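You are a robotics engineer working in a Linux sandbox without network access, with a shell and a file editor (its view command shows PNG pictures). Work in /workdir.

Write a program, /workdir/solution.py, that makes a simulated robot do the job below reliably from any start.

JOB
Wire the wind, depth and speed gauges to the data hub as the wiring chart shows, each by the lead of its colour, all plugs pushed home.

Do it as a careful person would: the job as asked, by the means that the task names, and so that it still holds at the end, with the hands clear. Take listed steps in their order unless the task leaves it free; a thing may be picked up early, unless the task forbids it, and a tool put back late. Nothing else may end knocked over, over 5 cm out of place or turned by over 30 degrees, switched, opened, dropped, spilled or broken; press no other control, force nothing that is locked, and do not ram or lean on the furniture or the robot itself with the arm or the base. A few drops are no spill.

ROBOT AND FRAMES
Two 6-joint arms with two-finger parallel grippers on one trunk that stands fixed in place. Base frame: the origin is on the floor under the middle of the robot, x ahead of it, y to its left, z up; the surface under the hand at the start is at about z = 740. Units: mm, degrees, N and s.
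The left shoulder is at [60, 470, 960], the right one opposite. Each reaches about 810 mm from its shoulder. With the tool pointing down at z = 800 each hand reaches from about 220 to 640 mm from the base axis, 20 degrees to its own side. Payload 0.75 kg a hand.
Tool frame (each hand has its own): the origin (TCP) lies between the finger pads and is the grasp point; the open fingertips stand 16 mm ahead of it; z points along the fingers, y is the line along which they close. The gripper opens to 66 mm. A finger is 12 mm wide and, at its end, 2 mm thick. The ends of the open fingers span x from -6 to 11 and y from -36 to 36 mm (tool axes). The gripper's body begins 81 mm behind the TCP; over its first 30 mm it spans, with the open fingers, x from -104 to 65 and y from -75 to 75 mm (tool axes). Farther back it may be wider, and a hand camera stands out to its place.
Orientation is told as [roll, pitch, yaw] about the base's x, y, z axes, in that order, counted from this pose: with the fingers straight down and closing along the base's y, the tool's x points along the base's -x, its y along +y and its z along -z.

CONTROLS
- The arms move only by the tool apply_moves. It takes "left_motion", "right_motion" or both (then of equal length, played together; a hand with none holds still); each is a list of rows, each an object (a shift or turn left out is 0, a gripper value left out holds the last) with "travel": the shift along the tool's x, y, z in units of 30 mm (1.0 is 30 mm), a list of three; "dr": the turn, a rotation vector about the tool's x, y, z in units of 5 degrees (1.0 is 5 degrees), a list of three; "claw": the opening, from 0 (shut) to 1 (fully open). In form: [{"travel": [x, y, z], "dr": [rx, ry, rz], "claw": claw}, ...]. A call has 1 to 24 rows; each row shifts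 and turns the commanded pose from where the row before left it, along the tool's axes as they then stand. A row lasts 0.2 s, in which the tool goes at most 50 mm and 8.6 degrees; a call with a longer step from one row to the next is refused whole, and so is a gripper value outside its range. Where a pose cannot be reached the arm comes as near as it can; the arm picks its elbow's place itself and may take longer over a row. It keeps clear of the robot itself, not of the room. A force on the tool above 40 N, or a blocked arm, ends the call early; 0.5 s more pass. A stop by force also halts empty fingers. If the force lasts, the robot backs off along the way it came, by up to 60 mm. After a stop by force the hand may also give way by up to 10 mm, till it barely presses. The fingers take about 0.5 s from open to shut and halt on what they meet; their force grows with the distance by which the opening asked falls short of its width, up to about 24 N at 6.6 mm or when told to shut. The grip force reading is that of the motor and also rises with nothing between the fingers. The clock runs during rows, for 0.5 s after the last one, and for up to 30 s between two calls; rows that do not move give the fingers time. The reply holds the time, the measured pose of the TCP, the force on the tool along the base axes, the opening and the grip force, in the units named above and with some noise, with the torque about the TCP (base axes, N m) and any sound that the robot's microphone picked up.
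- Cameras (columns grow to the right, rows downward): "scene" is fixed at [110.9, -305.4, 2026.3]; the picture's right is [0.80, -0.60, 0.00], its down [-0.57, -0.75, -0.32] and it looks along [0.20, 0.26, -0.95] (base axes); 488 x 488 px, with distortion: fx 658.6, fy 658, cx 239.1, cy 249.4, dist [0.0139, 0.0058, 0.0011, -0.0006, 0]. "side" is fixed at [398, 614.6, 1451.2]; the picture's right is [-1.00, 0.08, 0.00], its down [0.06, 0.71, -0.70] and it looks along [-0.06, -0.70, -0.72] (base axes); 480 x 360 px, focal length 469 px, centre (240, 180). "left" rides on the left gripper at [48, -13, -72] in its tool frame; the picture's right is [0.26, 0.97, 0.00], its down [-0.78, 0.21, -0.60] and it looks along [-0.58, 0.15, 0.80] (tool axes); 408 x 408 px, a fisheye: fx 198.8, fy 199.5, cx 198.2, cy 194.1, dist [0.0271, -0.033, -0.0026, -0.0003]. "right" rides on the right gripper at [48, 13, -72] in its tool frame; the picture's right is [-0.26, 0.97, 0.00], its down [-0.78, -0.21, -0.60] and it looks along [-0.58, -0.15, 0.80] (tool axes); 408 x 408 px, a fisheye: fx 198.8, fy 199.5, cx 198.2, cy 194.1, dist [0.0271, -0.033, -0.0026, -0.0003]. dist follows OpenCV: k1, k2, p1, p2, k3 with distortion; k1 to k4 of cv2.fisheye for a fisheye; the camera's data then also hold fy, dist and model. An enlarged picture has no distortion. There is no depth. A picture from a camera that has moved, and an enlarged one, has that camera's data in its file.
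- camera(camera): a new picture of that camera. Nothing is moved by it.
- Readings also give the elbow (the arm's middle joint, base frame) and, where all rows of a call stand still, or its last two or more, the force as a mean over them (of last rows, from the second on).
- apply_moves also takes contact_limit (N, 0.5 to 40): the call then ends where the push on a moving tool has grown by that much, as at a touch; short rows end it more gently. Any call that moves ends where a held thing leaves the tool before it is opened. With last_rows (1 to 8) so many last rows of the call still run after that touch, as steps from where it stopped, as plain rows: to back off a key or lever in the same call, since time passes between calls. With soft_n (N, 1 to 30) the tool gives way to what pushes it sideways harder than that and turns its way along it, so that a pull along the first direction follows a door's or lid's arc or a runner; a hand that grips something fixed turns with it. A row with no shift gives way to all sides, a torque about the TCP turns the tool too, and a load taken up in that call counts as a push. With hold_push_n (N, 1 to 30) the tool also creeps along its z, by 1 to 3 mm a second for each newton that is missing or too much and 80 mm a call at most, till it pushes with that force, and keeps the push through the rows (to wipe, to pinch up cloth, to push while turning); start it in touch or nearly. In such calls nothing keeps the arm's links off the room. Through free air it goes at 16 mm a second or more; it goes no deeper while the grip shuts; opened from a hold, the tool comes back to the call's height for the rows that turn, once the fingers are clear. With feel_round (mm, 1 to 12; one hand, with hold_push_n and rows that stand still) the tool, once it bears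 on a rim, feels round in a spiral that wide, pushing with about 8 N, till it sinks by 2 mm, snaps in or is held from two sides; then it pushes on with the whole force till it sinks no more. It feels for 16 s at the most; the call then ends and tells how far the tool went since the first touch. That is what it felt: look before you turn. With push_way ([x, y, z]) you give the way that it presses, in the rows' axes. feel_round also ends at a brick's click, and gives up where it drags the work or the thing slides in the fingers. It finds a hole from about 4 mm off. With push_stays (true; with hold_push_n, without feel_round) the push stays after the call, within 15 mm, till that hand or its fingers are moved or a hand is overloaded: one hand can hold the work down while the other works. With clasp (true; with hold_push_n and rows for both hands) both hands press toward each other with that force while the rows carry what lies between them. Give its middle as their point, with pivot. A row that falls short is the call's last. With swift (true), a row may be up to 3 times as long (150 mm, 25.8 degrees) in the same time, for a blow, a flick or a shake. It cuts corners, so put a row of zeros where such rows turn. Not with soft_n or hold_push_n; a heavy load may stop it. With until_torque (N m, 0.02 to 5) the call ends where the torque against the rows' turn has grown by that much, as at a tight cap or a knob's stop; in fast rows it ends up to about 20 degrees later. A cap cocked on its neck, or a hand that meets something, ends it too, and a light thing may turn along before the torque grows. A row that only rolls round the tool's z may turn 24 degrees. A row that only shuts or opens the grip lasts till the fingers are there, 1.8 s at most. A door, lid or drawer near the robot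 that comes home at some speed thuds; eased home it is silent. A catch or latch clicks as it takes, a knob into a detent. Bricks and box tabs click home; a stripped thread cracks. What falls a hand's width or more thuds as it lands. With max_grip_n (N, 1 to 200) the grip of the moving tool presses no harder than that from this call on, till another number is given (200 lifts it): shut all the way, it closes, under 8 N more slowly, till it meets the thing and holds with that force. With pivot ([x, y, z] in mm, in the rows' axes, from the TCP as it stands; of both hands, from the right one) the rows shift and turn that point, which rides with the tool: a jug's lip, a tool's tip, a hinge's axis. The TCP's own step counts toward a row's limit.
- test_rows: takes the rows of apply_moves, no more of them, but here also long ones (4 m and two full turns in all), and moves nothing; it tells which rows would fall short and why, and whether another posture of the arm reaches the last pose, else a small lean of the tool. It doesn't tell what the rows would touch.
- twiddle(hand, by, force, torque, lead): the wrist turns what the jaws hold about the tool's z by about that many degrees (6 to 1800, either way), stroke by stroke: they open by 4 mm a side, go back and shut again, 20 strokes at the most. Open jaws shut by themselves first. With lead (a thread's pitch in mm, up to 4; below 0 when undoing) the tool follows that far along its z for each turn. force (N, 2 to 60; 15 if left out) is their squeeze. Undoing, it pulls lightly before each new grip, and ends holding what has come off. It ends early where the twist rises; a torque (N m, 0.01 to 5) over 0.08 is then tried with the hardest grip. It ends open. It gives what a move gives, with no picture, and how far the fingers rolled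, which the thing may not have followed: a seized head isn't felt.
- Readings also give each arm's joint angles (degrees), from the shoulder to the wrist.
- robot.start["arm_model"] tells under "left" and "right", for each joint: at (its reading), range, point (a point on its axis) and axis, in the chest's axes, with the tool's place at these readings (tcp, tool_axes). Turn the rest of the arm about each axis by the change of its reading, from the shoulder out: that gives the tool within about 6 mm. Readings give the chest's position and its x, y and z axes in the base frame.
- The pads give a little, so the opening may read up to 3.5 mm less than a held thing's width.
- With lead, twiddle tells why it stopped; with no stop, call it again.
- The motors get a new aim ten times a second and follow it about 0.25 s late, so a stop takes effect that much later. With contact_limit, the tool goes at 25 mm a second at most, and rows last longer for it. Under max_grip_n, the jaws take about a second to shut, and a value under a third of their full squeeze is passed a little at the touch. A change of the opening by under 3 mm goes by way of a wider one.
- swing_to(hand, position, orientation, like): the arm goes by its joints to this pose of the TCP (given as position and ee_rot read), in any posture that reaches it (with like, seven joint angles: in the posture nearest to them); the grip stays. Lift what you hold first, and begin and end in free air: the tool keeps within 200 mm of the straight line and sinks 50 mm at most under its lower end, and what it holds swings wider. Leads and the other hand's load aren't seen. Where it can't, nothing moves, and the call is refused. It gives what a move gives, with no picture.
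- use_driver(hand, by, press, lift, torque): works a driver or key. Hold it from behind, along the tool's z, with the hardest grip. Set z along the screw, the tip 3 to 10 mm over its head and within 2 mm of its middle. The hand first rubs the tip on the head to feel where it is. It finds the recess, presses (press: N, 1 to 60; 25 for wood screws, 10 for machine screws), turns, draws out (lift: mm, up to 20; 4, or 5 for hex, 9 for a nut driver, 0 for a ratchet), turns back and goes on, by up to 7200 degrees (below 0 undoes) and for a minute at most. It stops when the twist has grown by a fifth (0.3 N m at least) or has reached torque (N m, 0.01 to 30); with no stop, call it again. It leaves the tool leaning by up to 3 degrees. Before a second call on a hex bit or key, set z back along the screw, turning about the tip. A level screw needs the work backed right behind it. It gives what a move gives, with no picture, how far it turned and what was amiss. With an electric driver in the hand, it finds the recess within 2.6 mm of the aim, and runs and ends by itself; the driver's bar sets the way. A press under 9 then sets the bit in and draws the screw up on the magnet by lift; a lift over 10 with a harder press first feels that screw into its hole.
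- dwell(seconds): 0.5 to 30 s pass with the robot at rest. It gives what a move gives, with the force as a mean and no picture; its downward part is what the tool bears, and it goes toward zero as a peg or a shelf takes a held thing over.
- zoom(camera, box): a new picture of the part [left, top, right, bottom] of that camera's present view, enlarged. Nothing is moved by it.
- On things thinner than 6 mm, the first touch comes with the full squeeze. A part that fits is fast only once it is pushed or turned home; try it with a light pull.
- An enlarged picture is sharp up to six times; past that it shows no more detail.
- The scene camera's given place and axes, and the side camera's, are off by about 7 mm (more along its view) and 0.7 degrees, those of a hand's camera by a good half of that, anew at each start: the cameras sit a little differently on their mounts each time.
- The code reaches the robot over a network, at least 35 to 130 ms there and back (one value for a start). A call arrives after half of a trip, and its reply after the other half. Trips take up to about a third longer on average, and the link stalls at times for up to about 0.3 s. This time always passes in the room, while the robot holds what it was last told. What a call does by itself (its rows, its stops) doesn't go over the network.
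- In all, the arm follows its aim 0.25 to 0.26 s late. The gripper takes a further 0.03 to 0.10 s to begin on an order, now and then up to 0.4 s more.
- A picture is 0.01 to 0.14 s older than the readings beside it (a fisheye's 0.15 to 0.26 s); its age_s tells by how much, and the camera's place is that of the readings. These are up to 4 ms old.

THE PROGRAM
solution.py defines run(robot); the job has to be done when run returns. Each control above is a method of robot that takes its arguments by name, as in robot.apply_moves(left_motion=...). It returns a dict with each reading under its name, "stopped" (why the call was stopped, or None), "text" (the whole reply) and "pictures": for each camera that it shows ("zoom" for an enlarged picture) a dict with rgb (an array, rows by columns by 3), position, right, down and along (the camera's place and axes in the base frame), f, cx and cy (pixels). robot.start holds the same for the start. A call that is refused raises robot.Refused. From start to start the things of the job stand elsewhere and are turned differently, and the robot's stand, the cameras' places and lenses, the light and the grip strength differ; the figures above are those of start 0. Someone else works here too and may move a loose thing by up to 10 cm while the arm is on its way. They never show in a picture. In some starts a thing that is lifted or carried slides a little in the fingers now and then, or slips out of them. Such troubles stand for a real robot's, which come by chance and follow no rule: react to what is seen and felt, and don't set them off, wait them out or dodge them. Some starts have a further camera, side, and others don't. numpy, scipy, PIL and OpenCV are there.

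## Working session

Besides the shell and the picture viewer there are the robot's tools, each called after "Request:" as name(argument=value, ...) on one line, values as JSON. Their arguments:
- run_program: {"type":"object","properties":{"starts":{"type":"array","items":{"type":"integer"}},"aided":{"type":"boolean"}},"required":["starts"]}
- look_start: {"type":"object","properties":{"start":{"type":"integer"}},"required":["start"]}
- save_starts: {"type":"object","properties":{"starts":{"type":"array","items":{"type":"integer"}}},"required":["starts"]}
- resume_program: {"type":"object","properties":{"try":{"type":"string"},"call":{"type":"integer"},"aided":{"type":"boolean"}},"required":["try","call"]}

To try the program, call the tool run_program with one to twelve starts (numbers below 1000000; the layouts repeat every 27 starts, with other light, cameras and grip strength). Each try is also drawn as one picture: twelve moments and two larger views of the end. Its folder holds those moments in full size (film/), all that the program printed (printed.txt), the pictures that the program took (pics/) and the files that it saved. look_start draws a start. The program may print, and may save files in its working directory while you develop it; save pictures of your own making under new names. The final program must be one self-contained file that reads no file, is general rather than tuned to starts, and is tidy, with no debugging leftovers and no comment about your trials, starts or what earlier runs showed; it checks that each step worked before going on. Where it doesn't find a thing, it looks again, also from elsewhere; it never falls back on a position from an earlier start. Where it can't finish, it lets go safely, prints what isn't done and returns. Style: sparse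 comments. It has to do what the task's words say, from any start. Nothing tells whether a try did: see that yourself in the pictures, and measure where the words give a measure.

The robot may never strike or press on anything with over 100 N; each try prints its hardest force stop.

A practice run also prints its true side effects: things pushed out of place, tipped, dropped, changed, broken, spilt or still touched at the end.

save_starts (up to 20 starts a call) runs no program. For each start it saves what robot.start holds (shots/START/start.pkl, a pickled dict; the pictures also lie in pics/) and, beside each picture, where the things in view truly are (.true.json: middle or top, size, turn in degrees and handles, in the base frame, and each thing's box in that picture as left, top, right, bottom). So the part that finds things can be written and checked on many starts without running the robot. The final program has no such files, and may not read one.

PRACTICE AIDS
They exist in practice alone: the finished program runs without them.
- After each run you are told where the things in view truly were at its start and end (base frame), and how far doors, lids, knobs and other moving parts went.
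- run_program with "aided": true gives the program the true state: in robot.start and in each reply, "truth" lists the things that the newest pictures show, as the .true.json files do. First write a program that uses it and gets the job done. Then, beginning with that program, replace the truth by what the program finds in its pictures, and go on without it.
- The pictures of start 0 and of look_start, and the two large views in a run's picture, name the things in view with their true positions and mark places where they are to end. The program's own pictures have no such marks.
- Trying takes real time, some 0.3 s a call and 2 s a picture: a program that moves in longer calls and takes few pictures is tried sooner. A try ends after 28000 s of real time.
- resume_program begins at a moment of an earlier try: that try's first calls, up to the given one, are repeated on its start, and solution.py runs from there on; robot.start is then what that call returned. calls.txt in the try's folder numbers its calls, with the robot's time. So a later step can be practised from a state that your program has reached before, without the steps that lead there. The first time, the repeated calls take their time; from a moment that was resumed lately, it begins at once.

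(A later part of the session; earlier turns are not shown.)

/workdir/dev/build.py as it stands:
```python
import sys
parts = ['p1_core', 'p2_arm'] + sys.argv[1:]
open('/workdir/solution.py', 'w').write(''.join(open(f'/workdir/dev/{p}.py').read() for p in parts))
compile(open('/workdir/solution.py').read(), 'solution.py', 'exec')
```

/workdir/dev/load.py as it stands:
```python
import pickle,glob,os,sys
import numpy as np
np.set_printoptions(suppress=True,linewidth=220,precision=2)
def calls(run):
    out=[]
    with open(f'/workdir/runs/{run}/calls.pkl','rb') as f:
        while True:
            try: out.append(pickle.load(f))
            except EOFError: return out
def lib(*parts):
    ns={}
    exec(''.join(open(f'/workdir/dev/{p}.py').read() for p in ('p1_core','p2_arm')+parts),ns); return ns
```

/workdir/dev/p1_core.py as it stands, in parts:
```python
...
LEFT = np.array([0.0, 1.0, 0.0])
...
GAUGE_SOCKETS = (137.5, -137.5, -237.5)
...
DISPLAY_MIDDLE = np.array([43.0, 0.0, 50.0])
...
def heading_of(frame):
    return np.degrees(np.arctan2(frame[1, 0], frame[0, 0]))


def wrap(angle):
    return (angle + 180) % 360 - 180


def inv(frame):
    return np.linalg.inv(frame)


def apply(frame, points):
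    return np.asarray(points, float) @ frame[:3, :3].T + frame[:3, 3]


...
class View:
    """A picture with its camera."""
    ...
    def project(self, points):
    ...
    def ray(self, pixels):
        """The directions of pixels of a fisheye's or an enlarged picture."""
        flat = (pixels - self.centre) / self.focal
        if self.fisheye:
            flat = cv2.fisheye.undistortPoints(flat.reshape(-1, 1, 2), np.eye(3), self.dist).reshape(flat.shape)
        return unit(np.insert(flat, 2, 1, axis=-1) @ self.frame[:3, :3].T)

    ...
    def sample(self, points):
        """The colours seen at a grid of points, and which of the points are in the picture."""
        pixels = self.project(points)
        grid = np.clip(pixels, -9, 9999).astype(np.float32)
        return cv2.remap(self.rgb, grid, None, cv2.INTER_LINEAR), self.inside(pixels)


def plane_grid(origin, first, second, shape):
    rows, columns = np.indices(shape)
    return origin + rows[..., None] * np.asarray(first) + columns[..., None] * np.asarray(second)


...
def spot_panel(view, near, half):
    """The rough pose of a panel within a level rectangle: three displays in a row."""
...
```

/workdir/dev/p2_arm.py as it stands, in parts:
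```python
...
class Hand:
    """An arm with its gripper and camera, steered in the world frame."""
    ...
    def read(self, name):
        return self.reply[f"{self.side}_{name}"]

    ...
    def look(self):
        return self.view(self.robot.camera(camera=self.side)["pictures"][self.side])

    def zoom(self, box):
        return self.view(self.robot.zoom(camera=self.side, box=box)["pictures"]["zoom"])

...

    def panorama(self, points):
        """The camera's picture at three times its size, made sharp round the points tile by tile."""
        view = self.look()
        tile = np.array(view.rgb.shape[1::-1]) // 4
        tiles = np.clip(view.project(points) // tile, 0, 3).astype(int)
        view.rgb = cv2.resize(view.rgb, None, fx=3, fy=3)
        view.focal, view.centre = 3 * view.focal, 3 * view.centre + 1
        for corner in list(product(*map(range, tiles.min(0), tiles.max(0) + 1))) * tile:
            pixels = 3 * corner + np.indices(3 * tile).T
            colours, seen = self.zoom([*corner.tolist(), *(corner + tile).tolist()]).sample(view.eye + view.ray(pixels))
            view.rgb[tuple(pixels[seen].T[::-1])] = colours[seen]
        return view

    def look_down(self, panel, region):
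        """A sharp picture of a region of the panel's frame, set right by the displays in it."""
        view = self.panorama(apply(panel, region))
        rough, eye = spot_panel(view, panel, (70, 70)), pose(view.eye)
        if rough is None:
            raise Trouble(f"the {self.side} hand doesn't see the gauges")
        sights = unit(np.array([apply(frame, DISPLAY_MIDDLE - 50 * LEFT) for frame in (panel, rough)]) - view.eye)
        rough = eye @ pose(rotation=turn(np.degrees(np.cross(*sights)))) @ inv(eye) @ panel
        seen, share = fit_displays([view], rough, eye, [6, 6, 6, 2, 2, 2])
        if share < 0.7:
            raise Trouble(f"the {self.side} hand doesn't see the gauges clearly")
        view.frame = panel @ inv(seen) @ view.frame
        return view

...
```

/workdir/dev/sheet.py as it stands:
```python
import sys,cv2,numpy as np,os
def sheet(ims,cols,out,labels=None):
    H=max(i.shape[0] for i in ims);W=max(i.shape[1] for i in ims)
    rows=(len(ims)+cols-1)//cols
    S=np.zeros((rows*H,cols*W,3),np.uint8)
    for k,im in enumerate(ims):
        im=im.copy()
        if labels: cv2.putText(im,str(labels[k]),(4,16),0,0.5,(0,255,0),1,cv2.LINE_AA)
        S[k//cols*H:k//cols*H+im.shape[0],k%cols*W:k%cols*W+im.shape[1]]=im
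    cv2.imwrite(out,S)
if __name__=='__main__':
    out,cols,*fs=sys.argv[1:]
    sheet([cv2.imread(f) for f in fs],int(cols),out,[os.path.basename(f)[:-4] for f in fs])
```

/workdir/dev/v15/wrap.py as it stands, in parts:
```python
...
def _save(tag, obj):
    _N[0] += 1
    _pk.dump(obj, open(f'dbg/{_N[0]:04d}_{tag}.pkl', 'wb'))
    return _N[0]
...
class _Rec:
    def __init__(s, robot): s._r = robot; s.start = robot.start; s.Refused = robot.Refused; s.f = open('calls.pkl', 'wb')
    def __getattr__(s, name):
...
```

View /workdir/tmp/s.png

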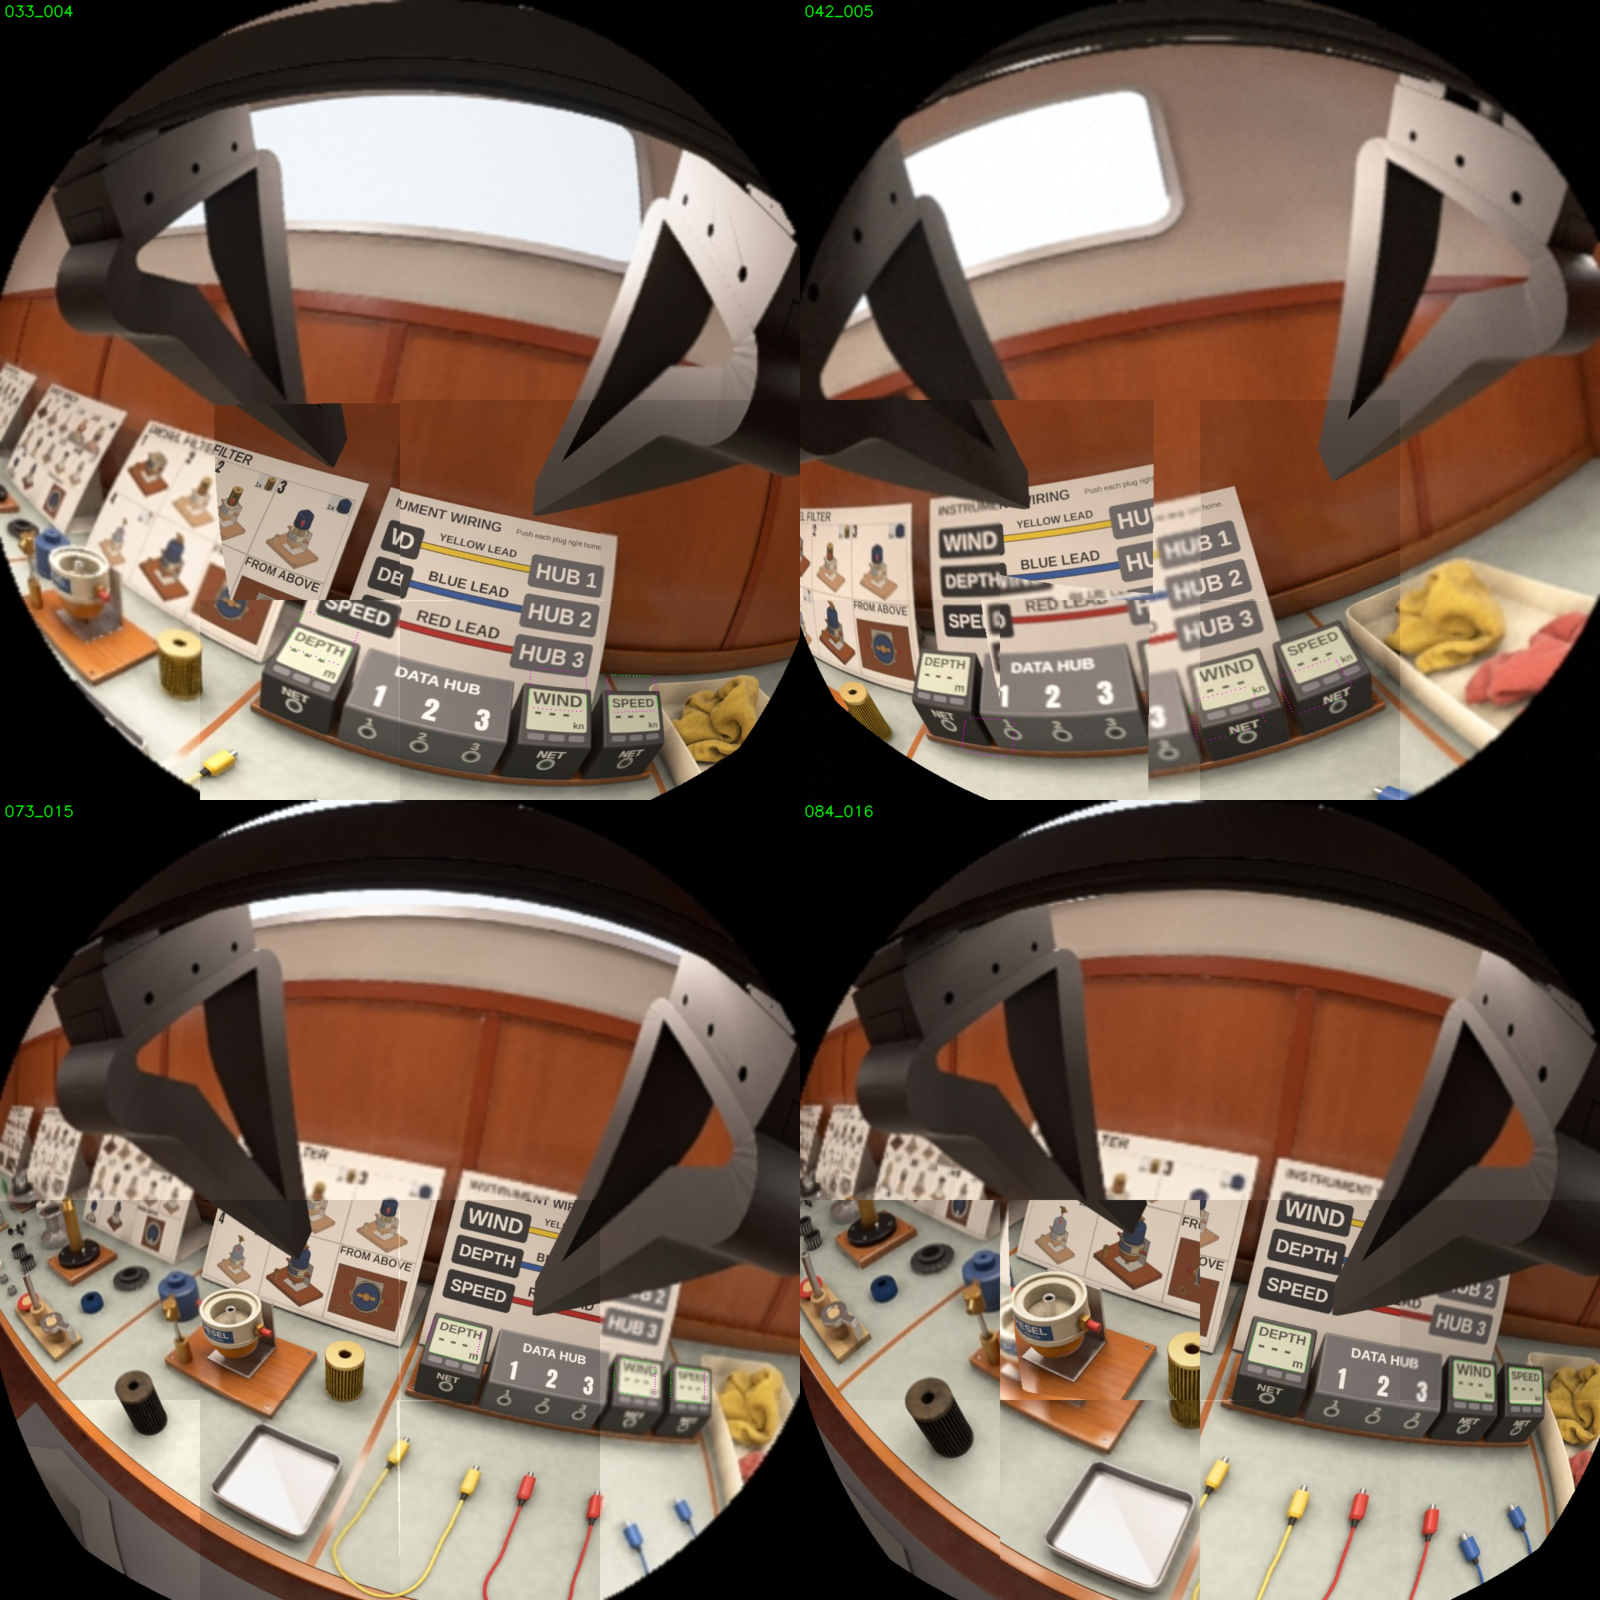

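```bash
cd /workdir; cat > tmp/z3.py <<'E'
import sys; sys.path.insert(0,'dev')
from load import *
from sheet import sheet
L=lib('p3_job'); globals().update(L)
c=calls('025_start14'); ims=[];lab=[]
for k,(n,kw,r) in list(enumerate(c))[25:43]:
    if n in('zoom','camera'):
        z=r['pictures'].get('zoom') or r['pictures'][kw['camera']]
        print(k,n,kw,'f',round(z['f'],1),z.get('fy'),round(z['cx'],1),round(z['cy'],1),z['rgb'].shape,np.array(z['along']).round(3),np.array(z['position']), z.get('age_s'), r.get('time'))
        ims.append(z['rgb'][::-1,::-1,::-1]); lab.append(str(kw.get('box')))
print(c[29][2]['text'])
sheet(ims[:8],4,'tmp/s.png',lab)
E
python3 tmp/z3.py
```

```text
26 camera {'camera': 'left'} f 198.8 199.5 198.2 194.1 (408, 408, 3) [ 0.98  0.21 -0.03] [ 208.9   74.3 1087.6] 0.221 None
27 zoom {'camera': 'left', 'box': [0, 0, 102, 102]} f 254.5 None 545.6 545.6 (408, 408, 3) [ 0.98  0.21 -0.03] [ 208.9   74.3 1087.6] 0.215 None
28 zoom {'camera': 'left', 'box': [0, 102, 102, 204]} f 183.5 None 393.3 393.3 (408, 408, 3) [ 0.98  0.21 -0.03] [ 208.9   74.3 1087.6] 0.194 None
29 zoom {'camera': 'left', 'box': [102, 0, 204, 102]} f 309.9 None 336.4 561.3 (408, 408, 3) [ 0.98  0.21 -0.03] [ 208.9   74.3 1087.6] 0.198 None
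30 zoom {'camera': 'left', 'box': [102, 102, 204, 204]} f 681.1 None 386.6 370.0 (408, 408, 3) [ 0.98  0.21 -0.03] [ 208.9   74.3 1087.6] 0.221 None
31 zoom {'camera': 'left', 'box': [204, 0, 306, 102]} f 193.0 None -6.2 413.8 (408, 408, 3) [ 0.98  0.21 -0.03] [ 208.9   74.3 1087.6] 0.201 None
32 zoom {'camera': 'left', 'box': [204, 102, 306, 204]} f 654.4 None -19.3 367.8 (408, 408, 3) [ 0.98  0.21 -0.03] [ 208.9   74.2 1087.6] 0.214 None
35 camera {'camera': 'right'} f 198.8 199.5 198.2 194.1 (408, 408, 3) [ 0.99 -0.15 -0.01] [ 210.6  -72.6 1090.5] 0.222 None
36 zoom {'camera': 'right', 'box': [102, 0, 204, 102]} f 309.9 None 336.4 561.3 (408, 408, 3) [ 0.99 -0.15 -0.01] [ 210.6  -72.6 1090.5] 0.225 None
37 zoom {'camera': 'right', 'box': [102, 102, 204, 204]} f 681.1 None 386.6 370.0 (408, 408, 3) [ 0.99 -0.15 -0.01] [ 210.6  -72.6 1090.5] 0.205 None
38 zoom {'camera': 'right', 'box': [204, 0, 306, 102]} f 193.0 None -6.2 413.8 (408, 408, 3) [ 0.99 -0.15 -0.01] [ 210.6  -72.5 1090.6] 0.228 None
39 zoom {'camera': 'right', 'box': [204, 102, 306, 204]} f 654.4 None -19.3 367.8 (408, 408, 3) [ 0.99 -0.15 -0.01] [ 210.6  -72.5 1090.6] 0.198 None
40 zoom {'camera': 'right', 'box': [306, 0, 408, 102]} f 256.8 None -143.0 550.6 (408, 408, 3) [ 0.99 -0.15 -0.01] [ 210.6  -72.5 1090.6] 0.211 None
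41 zoom {'camera': 'right', 'box': [306, 102, 408, 204]} f 182.8 None 15.7 391.9 (408, 408, 3) [ 0.99 -0.15 -0.01] [ 210.6  -72.5 1090.6] 0.224 None
1.56 times; it has an f, cx and cy of its ownTraceback (most recent call last):
  File "/workdir/tmp/z3.py", line 12, in <module>
    sheet(ims[:8],4,'tmp/s.png',lab)
    ~~~~~^^^^^^^^^^^^^^^^^^^^^^^^^^^
TypeError: sheet() takes 3 positional arguments but 4 were given
```

View /workdir/tmp/s.png

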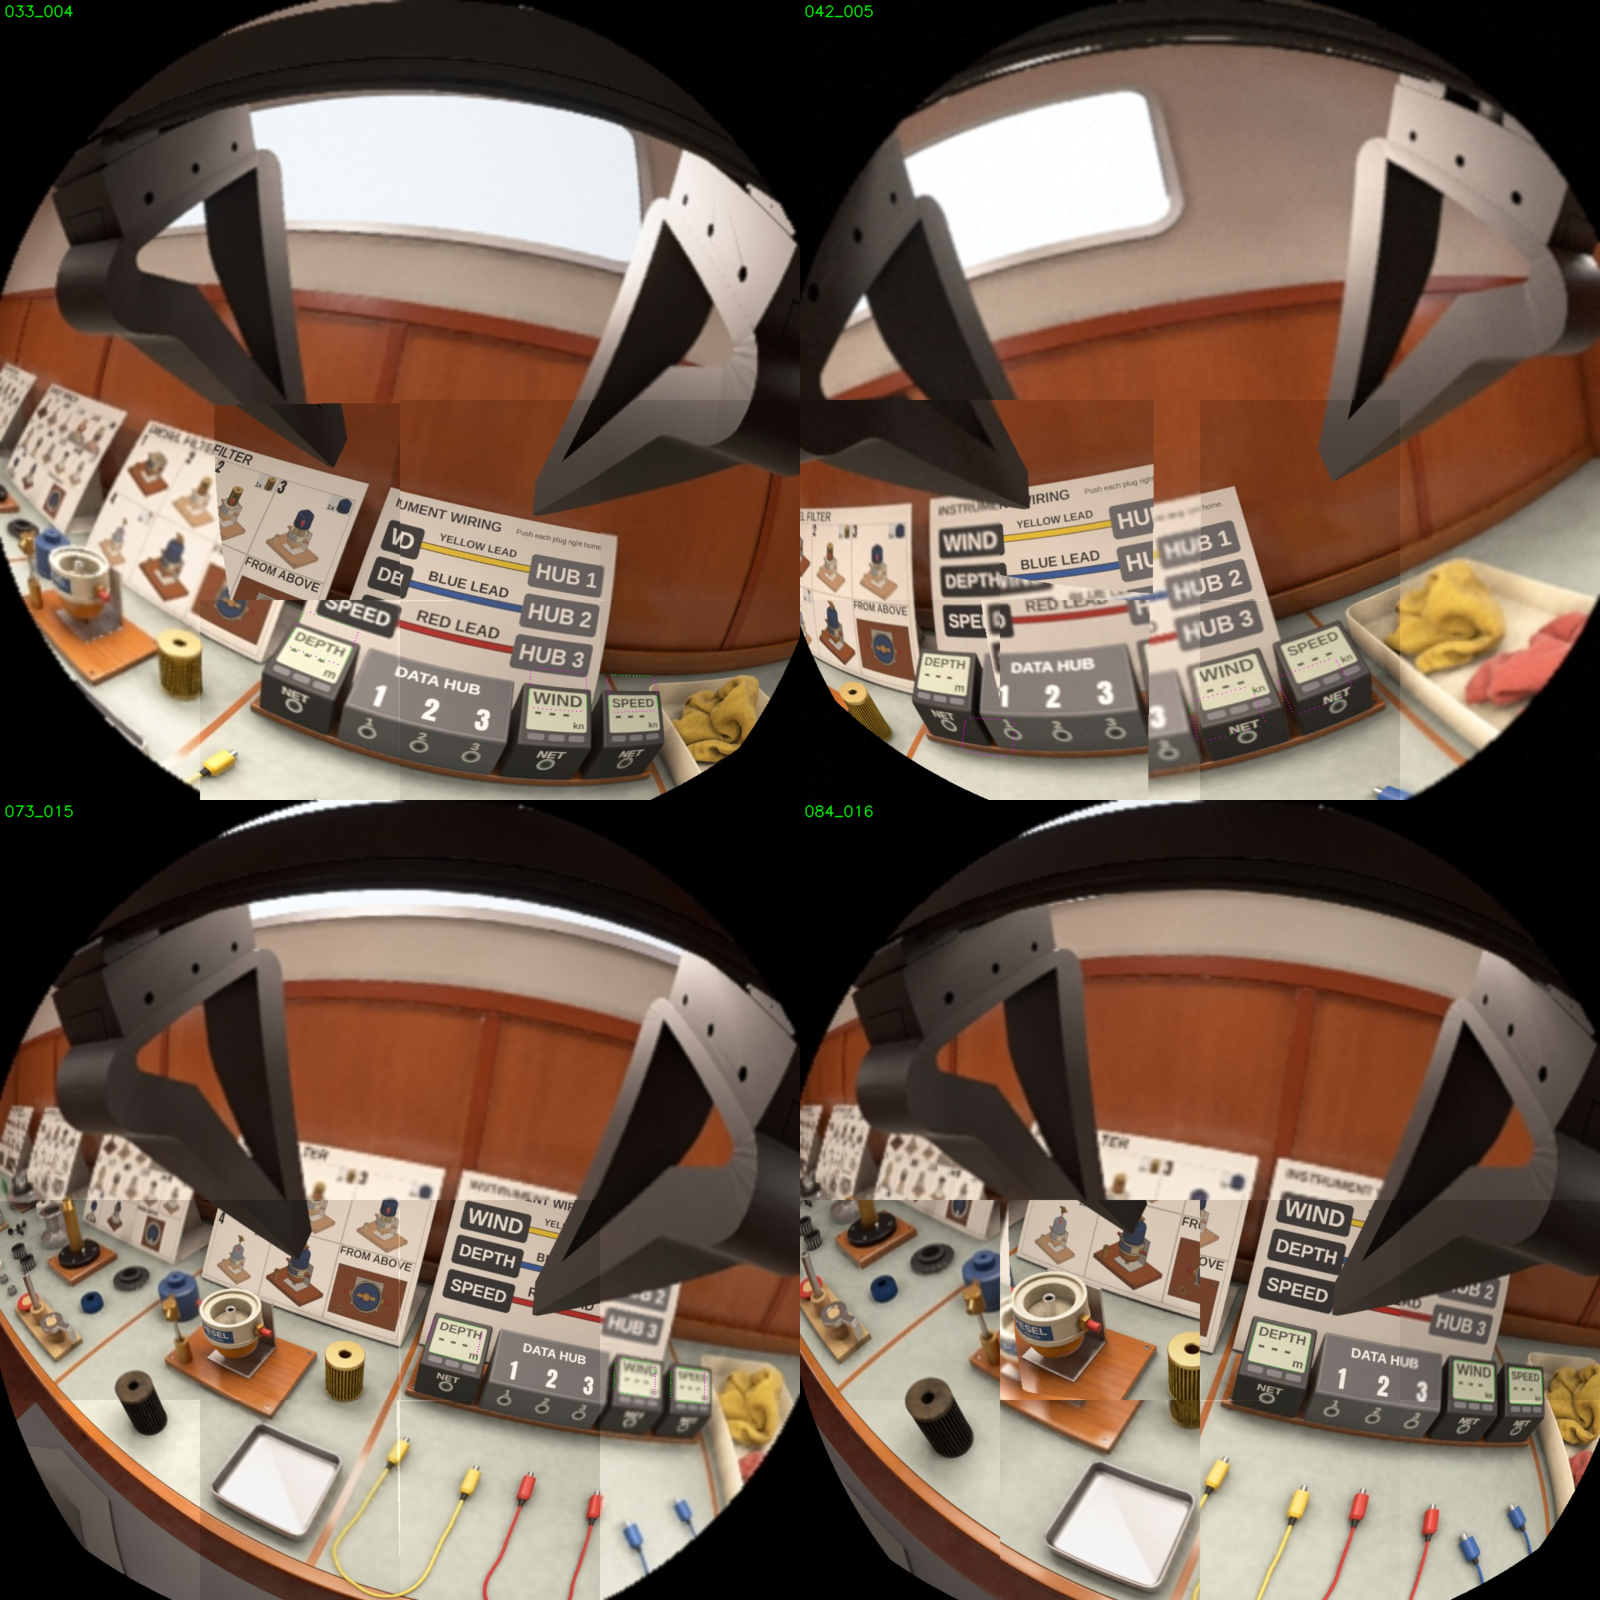

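```bash
cd /workdir; sed -i 's/^from sheet import sheet/import sheet as SH/; s/^sheet(ims\[:8\]/SH.sheet(ims[:8]/' tmp/z3.py; python3 tmp/z3.py >/dev/null; ls -la tmp/s.png
```

```text
-rw-r--r-- 1 agent agent 1949376 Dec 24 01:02 tmp/s.png
```

View /workdir/tmp/s.png

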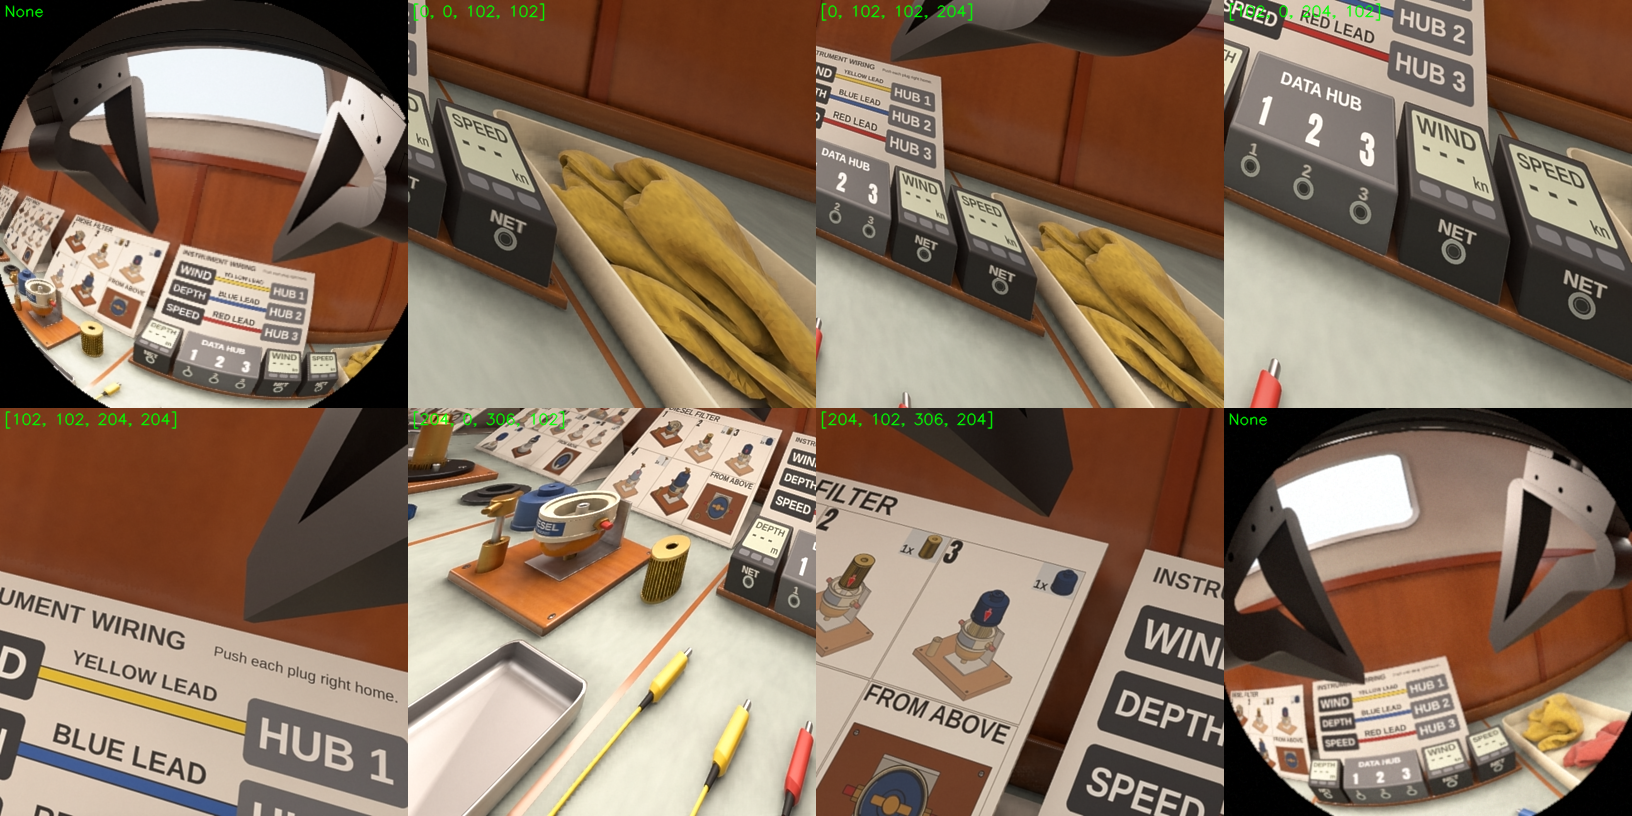

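```bash
cd /workdir; cat > dev/ed.py <<'E'
def sub(path, a, b, n=1):
    s=open(path).read(); assert s.count(a)>=1,(path,a)
    if n==1: assert s.count(a)==1,(path,a,s.count(a))
    open(path,'w').write(s.replace(a,b))
def between(path, a, b, new):
    s=open(path).read(); i=s.index(a); j=s.index(b,i); open(path,'w').write(s[:i]+new+s[j:])
P1,P2,P3='/workdir/dev/p1_core.py','/workdir/dev/p2_arm.py','/workdir/dev/p3_job.py'
E
cat > dev/replay.py <<'E'
"""python3 dev/replay.py RUN : runs solution.py against the recorded replies of a run (in tmp/rp)."""
import sys,os,pickle,shutil
sys.path.insert(0,'/workdir/dev')
from load import calls
import numpy as np
run=sys.argv[1]; C=calls(run); n=run.split('start')[1]
def flat(kw):
    out=[]
    for k in sorted(kw):
        v=kw[k]
        if k.endswith('motion'): out+= [x for r in v for x in r.get('travel',[])+r.get('dr',[])]
        elif k=='box': out+=v
    return np.array(out,float)
class R:
    class Refused(Exception): pass
    def __init__(s):
        p=f'/workdir/runs/{run}/start.pkl'
        s.start=pickle.load(open(p if os.path.exists(p) else f'/workdir/shots/{n}/start.pkl','rb')); s.k=0
    def __getattr__(s,name):
        def call(**kw):
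            for k in range(s.k,len(C)):
                nm,k2,r=C[k]
                if nm==name and sorted(k2)==sorted(kw) and k2.get('camera')==kw.get('camera'):
                    a,b=flat(kw),flat(k2)
                    if a.shape==b.shape and (not len(a) or np.abs(a-b).max()<(3 if name=='zoom' else 0.1)):
                        s.k=k+1; return r
            print('replay ends at',s.k,name); sys.exit()
        return call
d=f'/workdir/tmp/rp/{run}'; shutil.rmtree(d,ignore_errors=True); os.makedirs(d); os.chdir(d)
ns={'__name__':'sol'}; exec(open('/workdir/solution.py').read(),ns); ns['run'](R())
E
python3 - <<'E'
import sys; sys.path.insert(0,'/workdir/dev')
from ed import *
between(P2,'    def panorama(self','    def look_down','''    def panorama(self, points):
        """The camera's picture at three times its size, made sharp round the points tile by tile."""
        view = self.look()
        tile = np.array(view.rgb.shape[1::-1]) // 4
        tiles = np.clip(view.project(points) // tile, 0, 3).astype(int)
        view.rgb = cv2.resize(view.rgb, None, fx=3, fy=3)
        view.focal, view.centre = 3 * view.focal, 3 * view.centre + 1
        for corner in list(product(*map(range, tiles.min(0), tiles.max(0) + 1))) * tile:
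            part = self.zoom([*corner.tolist(), *(corner + tile).tolist()])
            pixels = 3 * corner + np.indices(3 * tile).T
            colours, seen = part.sample(view.eye + 500 * view.ray(pixels))
            at = tuple(pixels[seen].T[::-1])
            lit = view.rgb[at].max(1) > 20
            exposure = (view.rgb[at][lit].sum() + 1) / (colours[seen][lit].sum() + 1)
            view.rgb[at] = np.minimum(exposure * colours[seen], 255)
        return view

''')
sub('/workdir/dev/wrap.py',"s.f = open('calls.pkl', 'wb')","s.f = open('calls.pkl', 'wb'); _pk.dump(dict(robot.start), open('start.pkl', 'wb'))")
E
python3 dev/build.py p3_job wrap wrap2 short
for s in 14 113; do python3 dev/replay.py 025_start$s | tail -1 & done; wait; for s in 14 113; do tail -n +9 tmp/rp/025_start$s/log.txt | cut -c1-200; done
```

```text
calls 85 troubles 4
calls 96 troubles 3
[ 33   44]    displays 0.44 [542.   47.4 782.4] r[ 1.1 -1.6 -1.4]
[ 33   44] look_down TROUBLE the left hand doesn't see the gauges clearly
[ 34   49] chart the left hand doesn't see the gauges clearly
[ 42   54]    displays 0.99 [519.5  50.1 776. ] r[-1.   0.5  0.4]
[ 42   54] look_down right eye [ 210.4  -68.3 1095.7] was [ 210.   -67.2 1094.6]
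[ 43   59] True
[ 51   63]    displays 0.51 [535.6  52.4 779.7] r[ 1.1 -0.7 -1.2]
[ 51   63] look_down TROUBLE the left hand doesn't see the gauges clearly
[ 52   68] chart the left hand doesn't see the gauges clearly
[ 62   73]    displays 1.0 [521.8  47.8 777. ] r[-1.   0.5 -0.2]
[ 62   73] look_down right eye [ 252.8  -66.8 1046.7] was [ 252.9  -66.3 1046.2]
[ 63   78] True
[ 65   78] take_stock b:(-138,-237 h23)(-175,-150 h23) r:(-115,5 h-7)(-131,-90 h-7) y:(-108,170 h-7)(-122,75 h-7) seated {} eyes [1738.2 1738.2] all True
[ 73   86]    displays 0.63 [510.9  39.5 771.2] r[ 1.1  0.9 -2.8]
[ 73   86] look_down TROUBLE the left hand doesn't see the gauges clearly
[ 74   90] over the left hand doesn't see the gauges clearly
[ 84   94]    displays 1.0 [509.   32.4 777.8] r[-0.1  0.5 -2.9]
[ 84   94] look_down left eye [ 191.3  213.4 1153.1] was [ 189.7  210.2 1151.6]
[ 95  102]    displays 1.0 [512.4  64.3 779.3] r[0.2 0.5 1.6]
[ 95  102] look_down right eye [ 204.7 -170.2 1151.7] was [ 202.7 -168.7 1151.1]
[ 96  106] take_stock b:(-136,-237 h23)(-175,-150 h23) r:(-114,4 h-7)(-130,-90 h-7) seated {} eyes [1153.1 1151.7] all False
[ 96  106] END
[ 33   46]    displays 0.42 [530.   64.7 782.8] r[ 0.2 -0.1  1.8]
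[ 33   46] look_down TROUBLE the left hand doesn't see the gauges clearly
[ 34   51] chart the left hand doesn't see the gauges clearly
[ 42   56]    displays 1.0 [531.3  59.9 783.6] r[-0.  -0.4  1.3]
[ 42   56] look_down right eye [ 229.5  -70.6 1089.8] was [ 228.3  -68.3 1088.4]
[ 43   61] True
[ 53   66]    displays 0.6 [528.6  61.1 780.4] r[-0.6  0.2  1.5]
[ 53   66] look_down TROUBLE the left hand doesn't see the gauges clearly
[ 54   71] chart the left hand doesn't see the gauges clearly
[ 64   76]    displays 1.0 [529.9  59.6 783.5] r[-0.  -0.2  1.4]
[ 64   76] look_down right eye [ 267.3  -71.4 1045.2] was [ 266.1  -69.9 1044.9]
[ 65   81] True
[ 73   85]    displays 0.52 [540.9  74.4 790.8] r[-0.  -1.   3.3]
[ 73   85] look_down TROUBLE the left hand doesn't see the gauges clearly
[ 74   90] over the left hand doesn't see the gauges clearly
[ 84   93]    displays 0.38 [546.4  75.6 782.6] r[ 1.2 -1.   3.6]
[ 84   93] look_down TROUBLE the left hand doesn't see the gauges clearly
[ 85   98] over the left hand doesn't see the gauges clearly
[ 85   98] END
```

```bash
cd /workdir; python3 - <<'E'
import cv2,sys,glob
sys.path.insert(0,'dev')
from sheet import sheet
fs=[sorted(glob.glob(f'tmp/rp/025_start{s}/dbg/{k}_*display0.jpg'))[0] for s,k in ((14,'033'),(14,'073'),(113,'084'))]
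ims=[cv2.imread(f)[1100:1836,600:1836] for f in fs]
ims=[cv2.resize(i,None,fx=.66,fy=.66,interpolation=cv2.INTER_AREA) for i in ims]+[cv2.imread(sorted(glob.glob('tmp/rp/025_start14/dbg/top*.png'))[-1])]
sheet(ims,2,'tmp/s.png')
E
```

```text
(no output)
```

View /workdir/tmp/s.png

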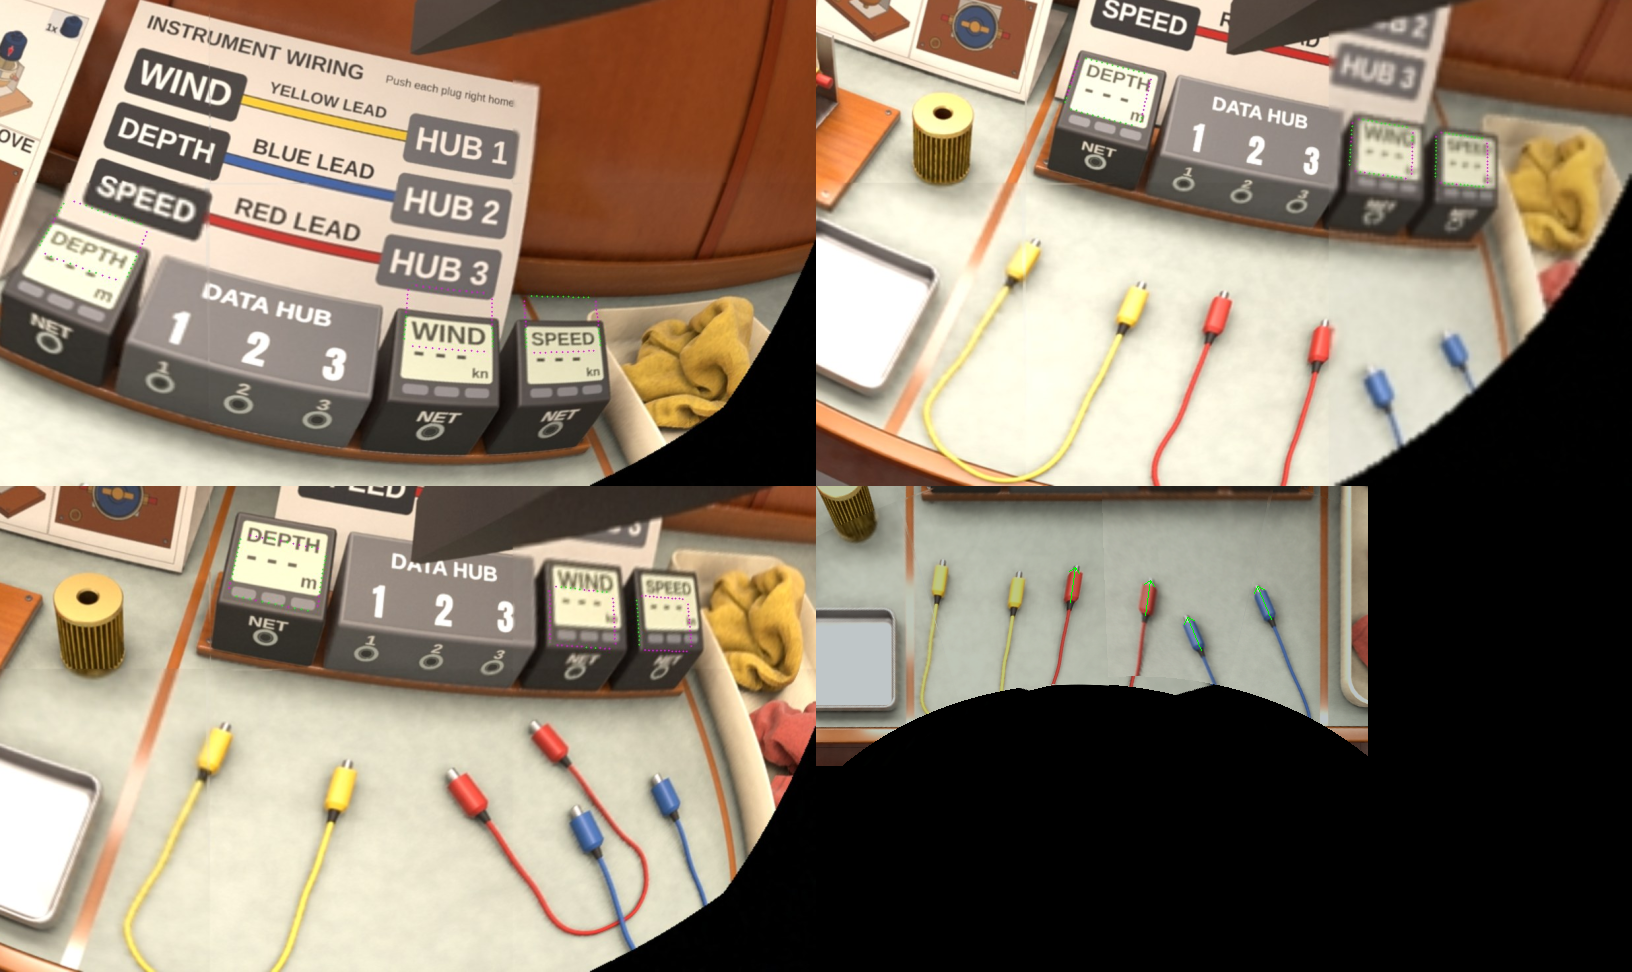

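```bash
cd /workdir; python3 - <<'E'
import sys; sys.path.insert(0,'/workdir/dev')
from ed import *
sub(P2,"view.rgb = cv2.resize(view.rgb, None, fx=3, fy=3)","view.rgb = cv2.resize(np.float32(view.rgb), None, fx=3, fy=3)")
sub(P2,"""            exposure = (view.rgb[at][lit].sum() + 1) / (colours[seen][lit].sum() + 1)
            view.rgb[at] = np.minimum(exposure * colours[seen], 255)
""","""            view.rgb[at] = colours[seen] * (view.rgb[at][lit].sum() / (colours[seen][lit].sum() + 1))
""")
open('/workdir/dev/wrap2.py','a').write('''_pn0 = Hand.panorama
def _pn(h, p):
    v = _pn0(h, p); d = dict(v.__dict__); d['rgb'] = np.float16(d['rgb']); _save('pano', (d, _STATE['job'].panel)); return v
if _os.environ.get('PANO'): Hand.panorama = _pn
''')
E
python3 dev/build.py p3_job wrap wrap2 short
export PANO=1; (for s in 14 113 117; do python3 dev/replay.py 025_start$s | tail -1; done) & (for s in 162 248 23; do python3 dev/replay.py 025_start$s | tail -1; done); wait
cat > tmp/z4.py <<'E'
import sys; sys.path.insert(0,'dev')
from load import *
import sheet as SH
L=lib('p3_job'); globals().update(L)
ims=[]
for f in sorted(glob.glob('tmp/rp/025_start14/dbg/*pano.pkl'))[:6]:
    d,P=pickle.load(open(f,'rb')); v=View.__new__(View); v.__dict__=d; v.rgb=np.float32(v.rgb)
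    r=spot_panel(v,P,(70,70)); print((r-P)[:3,3].round(1),heading_of(r))
    g=apply(P,plane_grid([180,260,50],[-1,0,0],[0,-1,0],(260,620))); im=np.uint8(np.clip(v.sample(g)[0],0,255))[...,::-1].copy()
    for y in GAUGE_SOCKETS:
        q=apply(inv(P)@r,DISPLAY_MIDDLE+y*LEFT); cv2.circle(im,(int(260-q[1]),int(180-q[0])),4,(0,0,255),-1)
    ims.append(im)
SH.sheet(ims,2,'tmp/s.png')
E
python3 tmp/z4.py
```

```text
calls 83 troubles 1
calls 85 troubles 4
calls 96 troubles 3
calls 85 troubles 4
calls 74 troubles 0
calls 92 troubles 0
[20.  -1.4 -0. ] -3.930510966371908
[-9.9 -2.4  0. ] 2.0694890336279124
[16.4  4.9 -0. ] -3.930510966371908
[-5.7 -8.2 -0. ] 2.0694890336279124
[-24.4  -4.3   0. ] -3.930510966371908
[-18.7 -19.4  -0. ] -1.9305109663712672[ WARN:0@1.237] global loadsave.cpp:1063 imwrite_ Unsupported depth image for selected encoder is fallbacked to CV_8U.
[ WARN:0@1.275] global loadsave.cpp:1063 imwrite_ Unsupported depth image for selected encoder is fallbacked to CV_8U.
[ WARN:0@1.214] global loadsave.cpp:1063 imwrite_ Unsupported depth image for selected encoder is fallbacked to CV_8U.
[ WARN:0@1.157] global loadsave.cpp:1063 imwrite_ Unsupported depth image for selected encoder is fallbacked to CV_8U.
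[ WARN:0@1.162] global loadsave.cpp:1063 imwrite_ Unsupported depth image for selected encoder is fallbacked to CV_8U.
[ WARN:0@1.259] global loadsave.cpp:1063 imwrite_ Unsupported depth image for selected encoder is fallbacked to CV_8U.
```

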